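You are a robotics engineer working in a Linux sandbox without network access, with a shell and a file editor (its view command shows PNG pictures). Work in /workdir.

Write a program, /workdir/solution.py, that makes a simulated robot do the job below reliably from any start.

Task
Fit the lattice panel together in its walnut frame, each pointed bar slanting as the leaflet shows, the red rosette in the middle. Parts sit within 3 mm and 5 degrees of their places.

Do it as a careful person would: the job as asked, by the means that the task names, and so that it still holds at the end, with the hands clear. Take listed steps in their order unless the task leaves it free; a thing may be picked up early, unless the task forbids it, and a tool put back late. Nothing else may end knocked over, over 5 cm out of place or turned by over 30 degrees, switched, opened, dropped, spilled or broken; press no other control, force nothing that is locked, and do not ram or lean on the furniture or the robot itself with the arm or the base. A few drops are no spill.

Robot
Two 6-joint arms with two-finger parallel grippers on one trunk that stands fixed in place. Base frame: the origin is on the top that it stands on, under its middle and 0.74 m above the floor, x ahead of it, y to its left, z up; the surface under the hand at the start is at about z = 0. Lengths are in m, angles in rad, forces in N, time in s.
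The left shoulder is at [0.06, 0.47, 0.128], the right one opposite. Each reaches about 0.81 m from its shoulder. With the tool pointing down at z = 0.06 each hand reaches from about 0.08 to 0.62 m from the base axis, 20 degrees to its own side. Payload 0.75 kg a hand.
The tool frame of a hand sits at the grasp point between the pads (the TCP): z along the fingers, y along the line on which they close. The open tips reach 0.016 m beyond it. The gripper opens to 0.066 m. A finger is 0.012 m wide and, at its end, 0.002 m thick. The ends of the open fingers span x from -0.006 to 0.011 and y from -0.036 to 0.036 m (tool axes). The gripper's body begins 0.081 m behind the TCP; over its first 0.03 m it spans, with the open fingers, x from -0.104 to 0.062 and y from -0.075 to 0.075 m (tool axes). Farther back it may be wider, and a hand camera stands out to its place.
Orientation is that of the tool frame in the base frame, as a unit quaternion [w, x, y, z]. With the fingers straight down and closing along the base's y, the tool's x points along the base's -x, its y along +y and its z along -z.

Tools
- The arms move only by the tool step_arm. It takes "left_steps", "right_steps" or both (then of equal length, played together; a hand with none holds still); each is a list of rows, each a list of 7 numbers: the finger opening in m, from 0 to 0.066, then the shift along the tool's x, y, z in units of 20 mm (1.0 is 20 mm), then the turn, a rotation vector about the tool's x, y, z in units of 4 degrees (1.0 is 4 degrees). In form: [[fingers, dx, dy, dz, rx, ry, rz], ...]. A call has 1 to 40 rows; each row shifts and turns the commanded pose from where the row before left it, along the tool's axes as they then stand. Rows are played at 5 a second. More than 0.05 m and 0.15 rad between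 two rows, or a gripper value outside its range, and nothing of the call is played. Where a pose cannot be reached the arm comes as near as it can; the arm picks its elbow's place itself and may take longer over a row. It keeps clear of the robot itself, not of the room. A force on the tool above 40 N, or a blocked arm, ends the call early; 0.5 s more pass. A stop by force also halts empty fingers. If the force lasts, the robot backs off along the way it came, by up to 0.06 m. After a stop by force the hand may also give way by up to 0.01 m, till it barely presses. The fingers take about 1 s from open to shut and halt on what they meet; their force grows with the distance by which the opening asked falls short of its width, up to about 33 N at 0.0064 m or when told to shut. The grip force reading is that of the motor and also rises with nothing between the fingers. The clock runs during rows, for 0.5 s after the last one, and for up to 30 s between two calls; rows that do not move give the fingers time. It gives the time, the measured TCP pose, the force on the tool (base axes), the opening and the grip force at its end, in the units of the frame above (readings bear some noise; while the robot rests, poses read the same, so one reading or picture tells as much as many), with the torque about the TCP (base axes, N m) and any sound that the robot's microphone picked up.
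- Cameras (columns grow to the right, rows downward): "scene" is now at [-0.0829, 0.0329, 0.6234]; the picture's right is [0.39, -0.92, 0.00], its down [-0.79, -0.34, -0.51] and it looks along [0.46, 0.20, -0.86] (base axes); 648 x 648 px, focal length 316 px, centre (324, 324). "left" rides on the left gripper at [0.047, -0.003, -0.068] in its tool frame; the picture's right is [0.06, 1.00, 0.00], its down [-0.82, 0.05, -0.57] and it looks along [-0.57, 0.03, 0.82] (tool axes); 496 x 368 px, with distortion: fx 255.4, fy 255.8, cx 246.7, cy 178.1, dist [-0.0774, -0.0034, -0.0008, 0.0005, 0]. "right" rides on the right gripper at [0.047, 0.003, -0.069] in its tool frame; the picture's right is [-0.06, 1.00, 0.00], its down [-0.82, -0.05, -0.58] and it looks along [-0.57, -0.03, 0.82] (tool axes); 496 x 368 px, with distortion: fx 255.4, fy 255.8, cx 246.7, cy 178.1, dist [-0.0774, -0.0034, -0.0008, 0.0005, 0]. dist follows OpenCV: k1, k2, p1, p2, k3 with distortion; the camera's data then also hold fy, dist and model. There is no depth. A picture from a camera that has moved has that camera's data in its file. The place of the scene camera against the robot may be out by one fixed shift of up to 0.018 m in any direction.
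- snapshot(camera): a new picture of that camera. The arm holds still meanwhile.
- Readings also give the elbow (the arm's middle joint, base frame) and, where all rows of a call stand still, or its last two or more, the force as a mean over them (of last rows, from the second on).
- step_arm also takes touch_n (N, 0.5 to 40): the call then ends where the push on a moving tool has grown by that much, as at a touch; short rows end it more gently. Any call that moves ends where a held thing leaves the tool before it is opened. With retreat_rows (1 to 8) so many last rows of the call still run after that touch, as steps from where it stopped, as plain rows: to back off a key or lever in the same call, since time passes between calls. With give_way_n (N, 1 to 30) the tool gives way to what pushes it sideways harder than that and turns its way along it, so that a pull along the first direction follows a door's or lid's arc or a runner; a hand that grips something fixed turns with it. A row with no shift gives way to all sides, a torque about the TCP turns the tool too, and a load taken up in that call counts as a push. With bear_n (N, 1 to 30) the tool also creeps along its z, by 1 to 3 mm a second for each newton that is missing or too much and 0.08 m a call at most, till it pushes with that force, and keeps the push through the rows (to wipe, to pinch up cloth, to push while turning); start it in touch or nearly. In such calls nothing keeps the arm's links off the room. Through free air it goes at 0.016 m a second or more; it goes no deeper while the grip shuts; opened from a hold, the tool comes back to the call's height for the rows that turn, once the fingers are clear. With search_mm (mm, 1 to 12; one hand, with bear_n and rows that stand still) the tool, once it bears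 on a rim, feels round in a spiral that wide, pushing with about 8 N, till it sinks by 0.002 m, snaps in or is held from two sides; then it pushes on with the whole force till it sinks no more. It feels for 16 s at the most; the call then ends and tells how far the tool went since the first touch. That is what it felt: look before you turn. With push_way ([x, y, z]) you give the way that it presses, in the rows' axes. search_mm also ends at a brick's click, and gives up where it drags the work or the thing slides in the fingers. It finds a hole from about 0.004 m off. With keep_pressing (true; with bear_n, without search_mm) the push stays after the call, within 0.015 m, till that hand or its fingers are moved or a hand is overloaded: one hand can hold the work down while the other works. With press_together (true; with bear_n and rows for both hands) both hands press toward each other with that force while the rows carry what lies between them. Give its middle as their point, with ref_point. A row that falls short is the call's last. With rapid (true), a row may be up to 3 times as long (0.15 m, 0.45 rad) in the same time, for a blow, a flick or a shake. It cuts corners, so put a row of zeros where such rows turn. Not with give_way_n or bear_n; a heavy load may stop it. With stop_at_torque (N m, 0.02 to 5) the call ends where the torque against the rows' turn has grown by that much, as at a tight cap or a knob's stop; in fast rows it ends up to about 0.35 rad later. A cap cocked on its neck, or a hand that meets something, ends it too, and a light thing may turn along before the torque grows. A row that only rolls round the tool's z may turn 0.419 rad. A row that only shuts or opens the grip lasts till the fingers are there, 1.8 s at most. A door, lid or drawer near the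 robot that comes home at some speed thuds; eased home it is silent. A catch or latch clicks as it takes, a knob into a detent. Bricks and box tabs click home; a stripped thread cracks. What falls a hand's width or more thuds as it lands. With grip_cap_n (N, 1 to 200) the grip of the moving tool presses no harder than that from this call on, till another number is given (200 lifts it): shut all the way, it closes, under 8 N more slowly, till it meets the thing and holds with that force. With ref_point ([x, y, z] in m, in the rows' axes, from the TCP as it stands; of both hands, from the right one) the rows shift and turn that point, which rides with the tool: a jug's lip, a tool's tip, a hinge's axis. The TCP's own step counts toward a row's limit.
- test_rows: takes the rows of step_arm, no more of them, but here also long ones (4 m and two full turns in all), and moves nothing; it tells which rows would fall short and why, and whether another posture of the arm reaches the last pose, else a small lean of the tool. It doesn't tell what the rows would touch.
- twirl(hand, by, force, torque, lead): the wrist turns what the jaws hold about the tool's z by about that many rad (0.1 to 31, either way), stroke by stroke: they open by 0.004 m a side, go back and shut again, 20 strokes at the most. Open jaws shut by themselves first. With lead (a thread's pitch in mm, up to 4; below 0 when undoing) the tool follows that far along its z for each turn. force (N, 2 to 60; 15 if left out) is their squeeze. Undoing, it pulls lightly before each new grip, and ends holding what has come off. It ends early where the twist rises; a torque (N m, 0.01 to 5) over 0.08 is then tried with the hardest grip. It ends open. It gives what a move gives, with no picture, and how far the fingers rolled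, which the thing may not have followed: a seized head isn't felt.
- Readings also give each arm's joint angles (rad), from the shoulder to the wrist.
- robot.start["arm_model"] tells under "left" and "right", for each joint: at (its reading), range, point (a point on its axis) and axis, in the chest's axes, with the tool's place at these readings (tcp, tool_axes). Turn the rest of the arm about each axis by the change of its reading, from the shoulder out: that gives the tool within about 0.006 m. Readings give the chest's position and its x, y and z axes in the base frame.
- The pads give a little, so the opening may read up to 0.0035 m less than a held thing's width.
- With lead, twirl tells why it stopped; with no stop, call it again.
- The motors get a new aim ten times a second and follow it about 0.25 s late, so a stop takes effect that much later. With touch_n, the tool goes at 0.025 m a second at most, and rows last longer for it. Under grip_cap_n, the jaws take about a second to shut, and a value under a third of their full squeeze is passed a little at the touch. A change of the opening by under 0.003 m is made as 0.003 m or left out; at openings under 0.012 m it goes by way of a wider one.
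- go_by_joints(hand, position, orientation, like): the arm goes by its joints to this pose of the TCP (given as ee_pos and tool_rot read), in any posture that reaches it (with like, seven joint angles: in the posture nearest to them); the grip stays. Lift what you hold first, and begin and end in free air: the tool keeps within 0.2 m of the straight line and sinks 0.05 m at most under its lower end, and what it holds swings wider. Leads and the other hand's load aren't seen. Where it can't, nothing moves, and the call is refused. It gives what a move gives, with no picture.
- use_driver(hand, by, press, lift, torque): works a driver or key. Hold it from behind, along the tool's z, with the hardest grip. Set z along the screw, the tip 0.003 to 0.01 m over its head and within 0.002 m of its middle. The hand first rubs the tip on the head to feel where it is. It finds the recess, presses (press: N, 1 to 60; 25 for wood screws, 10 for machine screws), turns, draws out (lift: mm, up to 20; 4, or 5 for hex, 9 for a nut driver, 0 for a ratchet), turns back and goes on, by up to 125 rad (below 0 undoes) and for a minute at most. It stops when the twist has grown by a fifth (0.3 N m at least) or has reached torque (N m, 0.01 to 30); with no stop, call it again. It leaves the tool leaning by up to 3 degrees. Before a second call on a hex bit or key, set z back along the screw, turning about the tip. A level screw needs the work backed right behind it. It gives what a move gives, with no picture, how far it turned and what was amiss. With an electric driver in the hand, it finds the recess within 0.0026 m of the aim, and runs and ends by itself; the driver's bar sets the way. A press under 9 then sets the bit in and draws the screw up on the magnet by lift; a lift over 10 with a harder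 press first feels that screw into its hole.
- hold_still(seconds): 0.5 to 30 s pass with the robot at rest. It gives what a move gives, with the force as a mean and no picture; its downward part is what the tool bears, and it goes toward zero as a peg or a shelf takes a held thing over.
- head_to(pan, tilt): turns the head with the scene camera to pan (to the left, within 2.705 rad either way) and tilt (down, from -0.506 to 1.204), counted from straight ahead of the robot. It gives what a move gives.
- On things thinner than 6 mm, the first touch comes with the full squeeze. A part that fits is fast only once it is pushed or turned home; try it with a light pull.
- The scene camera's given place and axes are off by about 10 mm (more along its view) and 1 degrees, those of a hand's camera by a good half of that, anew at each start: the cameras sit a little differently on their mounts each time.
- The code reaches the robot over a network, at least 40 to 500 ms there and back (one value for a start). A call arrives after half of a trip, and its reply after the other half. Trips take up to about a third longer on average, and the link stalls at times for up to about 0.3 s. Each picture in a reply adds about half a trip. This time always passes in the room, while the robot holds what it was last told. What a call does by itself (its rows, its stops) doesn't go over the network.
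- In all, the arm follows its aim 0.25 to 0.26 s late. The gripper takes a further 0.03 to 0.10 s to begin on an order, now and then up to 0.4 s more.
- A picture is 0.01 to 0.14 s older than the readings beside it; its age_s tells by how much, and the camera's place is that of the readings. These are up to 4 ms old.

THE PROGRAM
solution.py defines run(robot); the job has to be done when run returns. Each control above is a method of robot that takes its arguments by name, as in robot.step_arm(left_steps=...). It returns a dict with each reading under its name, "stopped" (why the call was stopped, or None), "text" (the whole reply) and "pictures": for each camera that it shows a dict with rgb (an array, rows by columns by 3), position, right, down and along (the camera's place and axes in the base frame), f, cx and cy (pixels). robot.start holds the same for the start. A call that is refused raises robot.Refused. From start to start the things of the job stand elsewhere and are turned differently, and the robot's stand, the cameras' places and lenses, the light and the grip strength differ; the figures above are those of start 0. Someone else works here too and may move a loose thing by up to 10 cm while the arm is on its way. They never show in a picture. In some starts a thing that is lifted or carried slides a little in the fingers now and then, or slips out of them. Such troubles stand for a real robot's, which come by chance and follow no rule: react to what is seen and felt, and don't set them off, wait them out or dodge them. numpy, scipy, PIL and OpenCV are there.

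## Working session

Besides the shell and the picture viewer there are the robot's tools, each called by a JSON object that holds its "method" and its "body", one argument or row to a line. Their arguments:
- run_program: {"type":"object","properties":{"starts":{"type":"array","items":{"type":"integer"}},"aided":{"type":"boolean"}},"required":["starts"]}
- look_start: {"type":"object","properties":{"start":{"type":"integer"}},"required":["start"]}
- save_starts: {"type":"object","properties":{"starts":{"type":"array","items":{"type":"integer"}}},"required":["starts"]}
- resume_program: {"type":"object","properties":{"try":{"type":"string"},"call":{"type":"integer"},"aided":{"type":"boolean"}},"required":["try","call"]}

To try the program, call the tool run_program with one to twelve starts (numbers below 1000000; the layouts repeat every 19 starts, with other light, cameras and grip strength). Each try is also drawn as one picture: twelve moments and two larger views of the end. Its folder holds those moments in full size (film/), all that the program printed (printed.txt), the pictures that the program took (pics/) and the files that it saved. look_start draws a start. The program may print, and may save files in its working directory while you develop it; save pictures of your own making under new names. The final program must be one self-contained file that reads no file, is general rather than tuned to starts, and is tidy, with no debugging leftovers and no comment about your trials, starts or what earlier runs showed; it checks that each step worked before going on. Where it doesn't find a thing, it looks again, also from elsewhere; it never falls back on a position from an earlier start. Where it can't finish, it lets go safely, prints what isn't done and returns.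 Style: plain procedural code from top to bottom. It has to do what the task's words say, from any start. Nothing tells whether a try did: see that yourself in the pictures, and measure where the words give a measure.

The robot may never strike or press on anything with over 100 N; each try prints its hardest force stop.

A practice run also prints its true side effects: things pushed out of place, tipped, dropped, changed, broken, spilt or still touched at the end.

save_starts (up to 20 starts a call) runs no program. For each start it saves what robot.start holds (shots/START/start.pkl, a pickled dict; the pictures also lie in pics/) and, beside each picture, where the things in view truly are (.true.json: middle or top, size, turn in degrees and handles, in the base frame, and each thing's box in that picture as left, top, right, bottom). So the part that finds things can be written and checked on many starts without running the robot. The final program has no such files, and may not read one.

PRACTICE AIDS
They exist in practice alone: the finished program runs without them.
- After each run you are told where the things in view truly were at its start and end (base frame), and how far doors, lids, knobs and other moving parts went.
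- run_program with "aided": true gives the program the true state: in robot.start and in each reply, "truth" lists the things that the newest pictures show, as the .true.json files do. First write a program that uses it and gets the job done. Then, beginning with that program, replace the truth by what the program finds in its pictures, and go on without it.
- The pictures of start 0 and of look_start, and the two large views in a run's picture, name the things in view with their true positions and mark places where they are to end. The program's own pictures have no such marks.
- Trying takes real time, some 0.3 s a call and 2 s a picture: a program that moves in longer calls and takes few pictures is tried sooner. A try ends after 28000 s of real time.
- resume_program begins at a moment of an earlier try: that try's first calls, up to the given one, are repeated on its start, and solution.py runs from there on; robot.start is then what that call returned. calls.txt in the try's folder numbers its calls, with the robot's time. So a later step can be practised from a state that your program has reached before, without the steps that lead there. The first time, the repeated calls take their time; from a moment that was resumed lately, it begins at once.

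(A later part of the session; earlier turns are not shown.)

{"method": "run_program", "body": {
  "starts": [200,201,202,203,204,205,206,207],
  "aided": true
}}

```text
start 200: the program ran to its end; ended at 1138 s after 473 calls; force stops 0; side effects: none; picture: runs/017_start200/film.png
truly, at the start (base frame, m): walnut lattice frame middle [0.374, 0.041, 0.011], turned -87.0 degrees; notched maple strip middle [0.263, 0.207, 0.009], turned -167.0 degrees; notched maple strip middle [0.298, 0.291, 0.009], turned -1.0 degrees; notched maple strip middle [0.334, 0.257, 0.009], turned -1.0 degrees; notched maple strip middle [0.334, 0.382, 0.009], turned -34.0 degrees; pointed oak bar middle [0.122, -0.113, 0.009], turned 59.0 degrees; pointed oak bar middle [0.29, -0.097, 0.009], turned 2.0 degrees; pointed oak bar middle [0.242, -0.262, 0.009], turned -122.0 degrees; pointed oak bar middle [0.541, -0.258, 0.009], turned 81.0 degrees; pointed oak bar middle [0.159, 0.067, 0.009], turned 128.0 degrees; pointed oak bar middle [0.303, -0.33, 0.009], turned 179.0 degrees; pointed oak bar middle [0.325, -0.179, 0.009], turned -116.0 degrees; pointed oak bar middle [0.395, -0.176, 0.009], turned -117.0 degrees; red rosette middle [0.512, 0.447, 0.013], turned -178.0 degrees; leaflet middle [0.603, 0.06, 0.133], turned -90.0 degrees; red caul middle [0.305, -0.415, 0.015], turned -90.0 degrees
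truly, at the end (base frame, m): walnut lattice frame middle [0.371, 0.047, 0.011], turned -87.0 degrees; notched maple strip middle [0.402, 0.049, 0.015], turned -87.0 degrees; notched maple strip middle [0.369, 0.079, 0.015], turned 3.0 degrees; notched maple strip middle [0.338, 0.045, 0.015], turned -87.0 degrees; notched maple strip middle [0.372, 0.015, 0.015], turned -177.0 degrees; pointed oak bar middle [0.122, -0.113, 0.009], turned 59.0 degrees; pointed oak bar middle [0.29, -0.097, 0.009], turned 2.0 degrees; pointed oak bar middle [0.242, -0.262, 0.009], turned -122.0 degrees; pointed oak bar middle [0.541, -0.258, 0.009], turned 81.0 degrees; pointed oak bar middle [0.159, 0.067, 0.009], turned 128.0 degrees; pointed oak bar middle [0.303, -0.33, 0.009], turned 179.0 degrees; pointed oak bar middle [0.325, -0.179, 0.009], turned -116.0 degrees; pointed oak bar middle [0.395, -0.176, 0.009], turned -117.0 degrees; red rosette middle [0.417, 0.027, 0.037], turned -117.0 degrees; checkered strip middle [0.305, -0.472, 0.009], turned -90.0 degrees; red caul middle [0.305, -0.415, 0.015], turned -90.0 degrees
Not done; still not in place: upper strip, rosette, pointed bar, pointed bar, pointed bar, pointed bar, pointed bar, pointed bar, pointed bar, pointed bar.
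{' trail': 4, 'DROP': 4, 'LOST': 4, 'SET DOWN': 1, 'HAND OVER': 1, 'search': 8} cpu 420

start 201: the program ran to its end; ended at 1323 s after 747 calls; force stops 0; side effects: none; picture: runs/017_start201/film.png
truly, at the start (base frame, m): walnut lattice frame middle [0.33, 0.15, 0.011], turned -90.0 degrees; notched maple strip middle [0.29, 0.345, 0.009], turned -17.0 degrees; notched maple strip middle [0.36, 0.416, 0.009], turned 1.0 degrees; notched maple strip middle [0.206, 0.291, 0.009], turned -180.0 degrees; notched maple strip middle [0.305, 0.468, 0.009], turned 15.0 degrees; pointed oak bar middle [0.23, -0.113, 0.009], turned 87.0 degrees; pointed oak bar middle [0.301, -0.035, 0.009], turned 2.0 degrees; pointed oak bar middle [0.349, -0.109, 0.009], turned 117.0 degrees; pointed oak bar middle [0.077, -0.109, 0.009], turned -128.0 degrees; pointed oak bar middle [0.155, -0.272, 0.009], turned 119.0 degrees; pointed oak bar middle [0.136, 0.141, 0.009], turned -39.0 degrees; pointed oak bar middle [0.318, -0.238, 0.009], turned -106.0 degrees; pointed oak bar middle [0.499, -0.019, 0.009], turned 93.0 degrees; red rosette middle [0.345, 0.581, 0.013], turned 110.0 degrees; leaflet middle [0.573, 0.272, 0.133], turned -89.0 degrees; red caul middle [0.305, -0.315, 0.015], turned -90.0 degrees
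truly, at the end (base frame, m): walnut lattice frame middle [0.326, 0.159, 0.011], turned -89.0 degrees; notched maple strip middle [0.358, 0.159, 0.015], turned -89.0 degrees; notched maple strip middle [0.326, 0.127, 0.015], turned -179.0 degrees; notched maple strip middle [0.294, 0.158, 0.015], turned -89.0 degrees; notched maple strip middle [0.325, 0.19, 0.015], turned 1.0 degrees; pointed oak bar middle [0.389, 0.223, 0.015], turned -44.0 degrees; pointed oak bar middle [0.314, 0.17, 0.036], turned -9.0 degrees; pointed oak bar middle [0.324, 0.222, 0.015], turned 47.0 degrees; pointed oak bar middle [0.26, 0.222, 0.015], turned 46.0 degrees; pointed oak bar middle [0.326, 0.095, 0.015], turned 46.0 degrees; pointed oak bar middle [0.262, 0.157, 0.015], turned -44.0 degrees; pointed oak bar middle [0.391, 0.096, 0.015], turned -134.0 degrees; pointed oak bar middle [0.263, 0.094, 0.015], turned 137.0 degrees; red rosette middle [0.325, 0.159, 0.019], turned 89.0 degrees; checkered strip middle [0.3, -0.488, 0.009], turned -90.0 degrees; checkered strip middle [0.306, -0.43, 0.009], turned 90.0 degrees
Not done; still not in place: pointed bar.
{' trail': 12, 'DROP': 3, 'LOST': 3, 'SET DOWN': 3, 'HAND OVER': 2, 'BLOCKED': 2, 'search': 7} cpu 297

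start 202: the program ran to its end; ended at 1653 s after 898 calls; force stops 0; side effects: none; picture: runs/017_start202/film.png
truly, at the start (base frame, m): walnut lattice frame middle [0.33, 0.15, 0.011], turned -90.0 degrees; notched maple strip middle [0.383, 0.314, 0.009], turned 5.0 degrees; notched maple strip middle [0.252, 0.39, 0.009], turned -2.0 degrees; notched maple strip middle [0.338, 0.279, 0.009], turned 0.0 degrees; notched maple strip middle [0.283, 0.454, 0.009], turned 4.0 degrees; pointed oak bar middle [0.168, 0.168, 0.009], turned -159.0 degrees; pointed oak bar middle [0.141, 0.082, 0.009], turned -127.0 degrees; pointed oak bar middle [0.19, -0.1, 0.009], turned -88.0 degrees; pointed oak bar middle [0.06, -0.077, 0.009], turned -152.0 degrees; pointed oak bar middle [0.366, -0.151, 0.009], turned 67.0 degrees; pointed oak bar middle [0.47, -0.131, 0.009], turned -34.0 degrees; pointed oak bar middle [0.306, -0.02, 0.009], turned -9.0 degrees; pointed oak bar middle [0.433, -0.009, 0.009], turned -43.0 degrees; red rosette middle [0.503, 0.486, 0.013], turned 129.0 degrees; red caul middle [0.305, -0.315, 0.015], turned -90.0 degrees; leaflet middle [0.606, 0.15, 0.133], turned -89.0 degrees
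truly, at the end (base frame, m): walnut lattice frame middle [0.348, 0.137, 0.011], turned -92.0 degrees; notched maple strip middle [0.38, 0.136, 0.015], turned -92.0 degrees; notched maple strip middle [0.347, 0.105, 0.015], turned 178.0 degrees; notched maple strip middle [0.316, 0.138, 0.015], turned -92.0 degrees; notched maple strip middle [0.35, 0.169, 0.015], turned 178.0 degrees; pointed oak bar middle [0.284, 0.139, 0.015], turned -47.0 degrees; pointed oak bar middle [0.412, 0.135, 0.015], turned -47.0 degrees; pointed oak bar middle [0.409, 0.071, 0.015], turned -137.0 degrees; pointed oak bar middle [0.281, 0.076, 0.015], turned 133.0 degrees; pointed oak bar middle [0.351, 0.201, 0.015], turned 43.0 degrees; pointed oak bar middle [0.346, 0.073, 0.015], turned 42.0 degrees; pointed oak bar middle [0.302, 0.14, 0.028], turned 138.0 degrees; pointed oak bar middle [0.287, 0.204, 0.015], turned -138.0 degrees; red rosette middle [0.349, 0.138, 0.019], turned 175.0 degrees; checkered strip middle [0.3, -0.488, 0.009], turned -90.0 degrees; checkered strip middle [0.306, -0.43, 0.009], turned 90.0 degrees
Not done; still not in place: pointed bar.
{'lead again': 1, ' trail': 15, 'DROP': 4, 'LOST': 5, 'SET DOWN': 2, 'HAND OVER': 2, 'BLOCKED': 2, 'UNSEATED': 1, 'search': 9, ' back': 1} cpu 392

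start 203: the program ran to its end; ended at 1715 s after 796 calls; force stops 0; side effects: none; picture: runs/017_start203/film.png
truly, at the start (base frame, m): walnut lattice frame middle [0.341, 0.041, 0.011], turned 1.0 degrees; notched maple strip middle [0.291, 0.185, 0.009], turned 179.0 degrees; notched maple strip middle [0.268, 0.299, 0.009], turned -6.0 degrees; notched maple strip middle [0.253, 0.233, 0.009], turned 7.0 degrees; notched maple strip middle [0.288, 0.372, 0.009], turned 2.0 degrees; pointed oak bar middle [0.101, 0.043, 0.009], turned 2.0 degrees; pointed oak bar middle [0.192, 0.031, 0.009], turned 73.0 degrees; pointed oak bar middle [0.416, -0.126, 0.009], turned -51.0 degrees; pointed oak bar middle [0.356, -0.293, 0.009], turned 131.0 degrees; pointed oak bar middle [0.446, -0.21, 0.009], turned -140.0 degrees; pointed oak bar middle [0.154, -0.171, 0.009], turned -103.0 degrees; pointed oak bar middle [0.266, -0.33, 0.009], turned -19.0 degrees; pointed oak bar middle [0.228, -0.208, 0.009], turned 150.0 degrees; red rosette middle [0.383, 0.431, 0.013], turned -108.0 degrees; leaflet middle [0.599, 0.116, 0.133], turned -84.0 degrees; red caul middle [0.305, -0.415, 0.015], turned -90.0 degrees
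truly, at the end (base frame, m): walnut lattice frame middle [0.343, 0.046, 0.011], turned 1.0 degrees; notched maple strip middle [0.311, 0.045, 0.015], turned -89.0 degrees; notched maple strip middle [0.343, 0.014, 0.015], turned 1.0 degrees; notched maple strip middle [0.374, 0.046, 0.015], turned 91.0 degrees; notched maple strip middle [0.342, 0.077, 0.015], turned 1.0 degrees; pointed oak bar middle [0.342, 0.11, 0.015], turned -134.0 degrees; pointed oak bar middle [0.406, 0.111, 0.015], turned 136.0 degrees; pointed oak bar middle [0.407, 0.046, 0.015], turned -44.0 degrees; pointed oak bar middle [0.408, -0.017, 0.015], turned 45.0 degrees; pointed oak bar middle [0.28, -0.019, 0.015], turned -44.0 degrees; pointed oak bar middle [0.07, -0.071, 0.004], turned -103.0 degrees; pointed oak bar middle [0.344, -0.018, 0.015], turned -134.0 degrees; pointed oak bar middle [0.278, 0.108, 0.015], turned 46.0 degrees; red rosette middle [0.342, 0.045, 0.019], turned -45.0 degrees; checkered strip middle [0.305, -0.472, 0.009], turned -90.0 degrees; red caul middle [0.305, -0.415, 0.015], turned -90.0 degrees
Not done; still not in place: pointed bar.
{' trail': 12, 'DROP': 4, 'LOST': 4, 'SET DOWN': 1, 'HAND OVER': 1, 'BLOCKED': 1, 'search': 8} cpu 333

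start 204: the program ran to its end; ended at 2453 s after 1215 calls; force stops 4, the hardest at 50 N; side effects: none; picture: runs/017_start204/film.png
truly, at the start (base frame, m): walnut lattice frame middle [0.343, 0.061, 0.011], turned -84.0 degrees; notched maple strip middle [0.302, 0.205, 0.009], turned -2.0 degrees; notched maple strip middle [0.307, 0.288, 0.009], turned 2.0 degrees; notched maple strip middle [0.351, 0.24, 0.009], turned -176.0 degrees; notched maple strip middle [0.312, 0.343, 0.009], turned -10.0 degrees; pointed oak bar middle [0.135, -0.111, 0.009], turned 156.0 degrees; pointed oak bar middle [0.335, -0.214, 0.009], turned -90.0 degrees; pointed oak bar middle [0.263, -0.31, 0.009], turned 172.0 degrees; pointed oak bar middle [0.204, -0.178, 0.009], turned 0.0 degrees; pointed oak bar middle [0.165, -0.007, 0.009], turned 56.0 degrees; pointed oak bar middle [0.4, -0.145, 0.009], turned 0.0 degrees; pointed oak bar middle [0.214, -0.245, 0.009], turned 67.0 degrees; pointed oak bar middle [0.447, -0.263, 0.009], turned -175.0 degrees; red rosette middle [0.366, 0.431, 0.013], turned 156.0 degrees; red caul middle [0.305, -0.415, 0.015], turned -90.0 degrees; leaflet middle [0.585, -0.024, 0.133], turned -94.0 degrees
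truly, at the end (base frame, m): walnut lattice frame middle [0.35, 0.067, 0.011], turned -89.0 degrees; notched maple strip middle [0.158, 0.249, 0.009], turned -116.0 degrees; notched maple strip middle [0.117, 0.239, 0.013], turned -26.0 degrees; notched maple strip middle [0.382, 0.067, 0.015], turned 91.0 degrees; notched maple strip middle [0.413, 0.1, 0.026], turned -179.0 degrees; pointed oak bar middle [0.135, -0.111, 0.009], turned 156.0 degrees; pointed oak bar middle [0.331, -0.214, 0.009], turned -88.0 degrees; pointed oak bar middle [0.263, -0.31, 0.009], turned 172.0 degrees; pointed oak bar middle [0.204, -0.178, 0.009], turned 0.0 degrees; pointed oak bar middle [0.165, -0.007, 0.009], turned 56.0 degrees; pointed oak bar middle [0.4, -0.145, 0.009], turned 0.0 degrees; pointed oak bar middle [0.214, -0.245, 0.009], turned 67.0 degrees; pointed oak bar middle [0.447, -0.263, 0.009], turned -175.0 degrees; red rosette middle [0.361, 0.335, 0.013], turned 163.0 degrees; red caul middle [0.305, -0.415, 0.015], turned -90.0 degrees; checkered strip middle [0.305, -0.472, 0.009], turned -90.0 degrees
Not done; still not in place: lower strip, upper strip, upper strip, rosette, pointed bar, pointed bar, pointed bar, pointed bar, pointed bar, pointed bar, pointed bar, pointed bar.
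{'RETRY': 46, 'lead again': 1, ' trail': 15, 'STOP': 6, 'DROP': 4, 'LOST': 4, 'SET DOWN': 11, 'HAND OVER': 2, 'BLOCKED': 2, 'NOT SEEN': 43, 'NO PANEL': 55, 'NOT HELD': 1, 'search': 7, ' back': 1} cpu 754

start 205: the program ran to its end; ended at 2614 s after 1266 calls; force stops 0; side effects: none; picture: runs/017_start205/film.png
truly, at the start (base frame, m): walnut lattice frame middle [0.359, 0.156, 0.011], turned -81.0 degrees; notched maple strip middle [0.107, 0.151, 0.009], turned -121.0 degrees; notched maple strip middle [0.36, 0.356, 0.009], turned 9.0 degrees; notched maple strip middle [0.35, 0.307, 0.009], turned 4.0 degrees; notched maple strip middle [0.366, 0.434, 0.009], turned 1.0 degrees; pointed oak bar middle [0.372, -0.027, 0.009], turned 171.0 degrees; pointed oak bar middle [0.372, -0.306, 0.009], turned 25.0 degrees; pointed oak bar middle [0.483, -0.143, 0.009], turned 141.0 degrees; pointed oak bar middle [0.271, -0.17, 0.009], turned -127.0 degrees; pointed oak bar middle [0.102, 0.006, 0.009], turned 146.0 degrees; pointed oak bar middle [0.086, -0.133, 0.009], turned 163.0 degrees; pointed oak bar middle [0.198, 0.053, 0.009], turned -110.0 degrees; pointed oak bar middle [0.256, -0.245, 0.009], turned 7.0 degrees; red rosette middle [0.217, 0.463, 0.013], turned -85.0 degrees; red caul middle [0.305, -0.365, 0.015], turned -90.0 degrees; leaflet middle [0.607, 0.13, 0.133], turned -93.0 degrees
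truly, at the end (base frame, m): walnut lattice frame middle [0.423, 0.137, 0.011], turned -97.0 degrees; notched maple strip middle [0.391, 0.14, 0.015], turned -97.0 degrees; notched maple strip middle [0.426, 0.168, 0.015], turned 173.0 degrees; notched maple strip middle [0.165, 0.163, 0.004], turned -9.0 degrees; notched maple strip middle [0.419, 0.105, 0.015], turned 173.0 degrees; pointed oak bar middle [0.359, 0.144, 0.015], turned -52.0 degrees; pointed oak bar middle [0.372, -0.306, 0.009], turned 25.0 degrees; pointed oak bar middle [0.416, 0.074, 0.015], turned -143.0 degrees; pointed oak bar middle [0.378, 0.196, 0.033], turned 40.0 degrees; pointed oak bar middle [0.429, 0.201, 0.015], turned 39.0 degrees; pointed oak bar middle [0.479, 0.066, 0.015], turned 39.0 degrees; pointed oak bar middle [0.494, 0.193, 0.015], turned -53.0 degrees; pointed oak bar middle [0.256, -0.245, 0.009], turned 7.0 degrees; red rosette middle [0.422, 0.137, 0.019], turned 144.0 degrees; checkered strip middle [0.306, -0.48, 0.009], turned 90.0 degrees; checkered strip middle [0.305, -0.422, 0.009], turned -90.0 degrees
Not done; still not in place: lower strip, pointed bar, pointed bar, pointed bar.
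{'RETRY': 36, 'lead again': 13, ' trail': 51, 'STOP': 1, 'DROP': 3, 'LOST': 3, 'SET DOWN': 7, 'HAND OVER': 1, 'search': 7} cpu 469

start 206: the program ran to its end; ended at 235 s after 117 calls; force stops 0; side effects: none; picture: runs/017_start206/film.png
truly, at the start (base frame, m): walnut lattice frame middle [0.365, 0.039, 0.011], turned 170.0 degrees; notched maple strip middle [0.302, 0.202, 0.009], turned 8.0 degrees; notched maple strip middle [0.458, 0.288, 0.009], turned 16.0 degrees; notched maple strip middle [0.368, 0.399, 0.009], turned -3.0 degrees; notched maple strip middle [0.337, 0.344, 0.009], turned -3.0 degrees; pointed oak bar middle [0.139, -0.258, 0.009], turned 43.0 degrees; pointed oak bar middle [0.424, -0.317, 0.009], turned -121.0 degrees; pointed oak bar middle [0.186, 0.028, 0.009], turned -108.0 degrees; pointed oak bar middle [0.297, -0.214, 0.009], turned 6.0 degrees; pointed oak bar middle [0.247, -0.165, 0.009], turned 177.0 degrees; pointed oak bar middle [0.359, -0.156, 0.009], turned -140.0 degrees; pointed oak bar middle [0.127, -0.024, 0.009], turned 55.0 degrees; pointed oak bar middle [0.317, -0.281, 0.009], turned 34.0 degrees; red rosette middle [0.167, 0.333, 0.013], turned 64.0 degrees; leaflet middle [0.607, 0.026, 0.133], turned -90.0 degrees; red caul middle [0.305, -0.415, 0.015], turned -90.0 degrees
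truly, at the end (base frame, m): walnut lattice frame middle [0.365, 0.039, 0.011], turned 170.0 degrees; notched maple strip middle [0.302, 0.202, 0.009], turned 8.0 degrees; notched maple strip middle [0.458, 0.288, 0.009], turned 16.0 degrees; notched maple strip middle [0.368, 0.399, 0.009], turned -3.0 degrees; notched maple strip middle [0.337, 0.344, 0.009], turned -3.0 degrees; pointed oak bar middle [0.139, -0.258, 0.009], turned 43.0 degrees; pointed oak bar middle [0.424, -0.317, 0.009], turned -121.0 degrees; pointed oak bar middle [0.186, 0.028, 0.009], turned -108.0 degrees; pointed oak bar middle [0.297, -0.214, 0.009], turned 6.0 degrees; pointed oak bar middle [0.247, -0.165, 0.009], turned 177.0 degrees; pointed oak bar middle [0.359, -0.156, 0.009], turned -140.0 degrees; pointed oak bar middle [0.127, -0.024, 0.009], turned 55.0 degrees; pointed oak bar middle [0.317, -0.281, 0.009], turned 34.0 degrees; red rosette middle [0.167, 0.333, 0.013], turned 64.0 degrees; red caul middle [0.305, -0.415, 0.015], turned -90.0 degrees; checkered strip middle [0.305, -0.472, 0.009], turned -90.0 degrees
Not done: the walnut frame was not found for certain, so no part was fitted.
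{} cpu 20

start 207: the program ran to its end; ended at 1497 s after 713 calls; force stops 0; side effects: none; picture: runs/017_start207/film.png
truly, at the start (base frame, m): walnut lattice frame middle [0.345, 0.04, 0.011], turned 89.0 degrees; notched maple strip middle [0.337, 0.361, 0.009], turned 66.0 degrees; notched maple strip middle [0.317, 0.203, 0.009], turned 6.0 degrees; notched maple strip middle [0.168, -0.077, 0.009], turned 99.0 degrees; notched maple strip middle [0.33, 0.245, 0.009], turned 0.0 degrees; pointed oak bar middle [0.327, -0.388, 0.009], turned 166.0 degrees; pointed oak bar middle [0.299, -0.193, 0.009], turned -44.0 degrees; pointed oak bar middle [0.412, -0.318, 0.009], turned 35.0 degrees; pointed oak bar middle [0.198, -0.452, 0.009], turned -24.0 degrees; pointed oak bar middle [0.25, -0.299, 0.009], turned -125.0 degrees; pointed oak bar middle [0.417, -0.163, 0.009], turned -125.0 degrees; pointed oak bar middle [0.336, -0.264, 0.009], turned 1.0 degrees; pointed oak bar middle [0.202, -0.361, 0.009], turned -171.0 degrees; red rosette middle [0.104, 0.304, 0.013], turned 99.0 degrees; red caul middle [0.305, -0.515, 0.015], turned -90.0 degrees; checkered strip middle [0.305, -0.572, 0.009], turned -90.0 degrees
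truly, at the end (base frame, m): 
The panel is complete.
{'RETRY': 4, ' trail': 17, 'DROP': 4, 'LOST': 4, 'SET DOWN': 4, 'HAND OVER': 2, 'search': 4, ' back': 2} cpu 243
```

```bash
cd /workdir; ls; wc -l src/*.py; ls runs | tail -30
```

```text
brief.py
build.py
cal.pkl
data
dbg.py
dev.py
e1.py
e2.py
e3.py
e4.py
e5.py
e6.py
e7.py
e8_tail.py
explib.py
fits.pkl
kin.py
measure.py
mont.py
old
pics
replay.py
rows.py
rp1.out
rp2.out
rpj.py
runs
shots
solution.py
src
start0
t1.out
t1.py
t10.py
t11.py
t12.out
t12.py
t13.py
t14.py
t15.py
t16.py
t17.py
t18.py
t19.py
t2.py
t20.py
t21.py
t22.py
t23.py
t24.py
t24a.out
t24b.out
t25.py
t26.py
t27.py
t28.py
t3.py
t30.py
t31.py
t32.py
t33.py
t34.py
t35.py
t35a.out
t35b.out
t36.py
t37.py
t38.py
t39.py
t4.py
t5.py
t6.py
t7.py
t8.py
t9.py
v
   360 src/a_vision.py
   136 src/b_find.py
   301 src/c_arm.py
   209 src/d_survey.py
   129 src/e_plan.py
   214 src/f_see.py
   406 src/g_place.py
   309 src/vis0.py
   130 src/x_debug.py
  2194 total
012_start17
012_start18
013_start0
013_start5
014_start100
014_start101
014_start102
014_start103
014_start104
014_start105
014_start106
014_start107
014_start108
014_start109
014_start110
014_start111
015_start100
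015_start111
016_start102
016_start103
016_start105
016_start107
017_start200
017_start201
017_start202
017_start203
017_start204
017_start205
017_start206
017_start207
```

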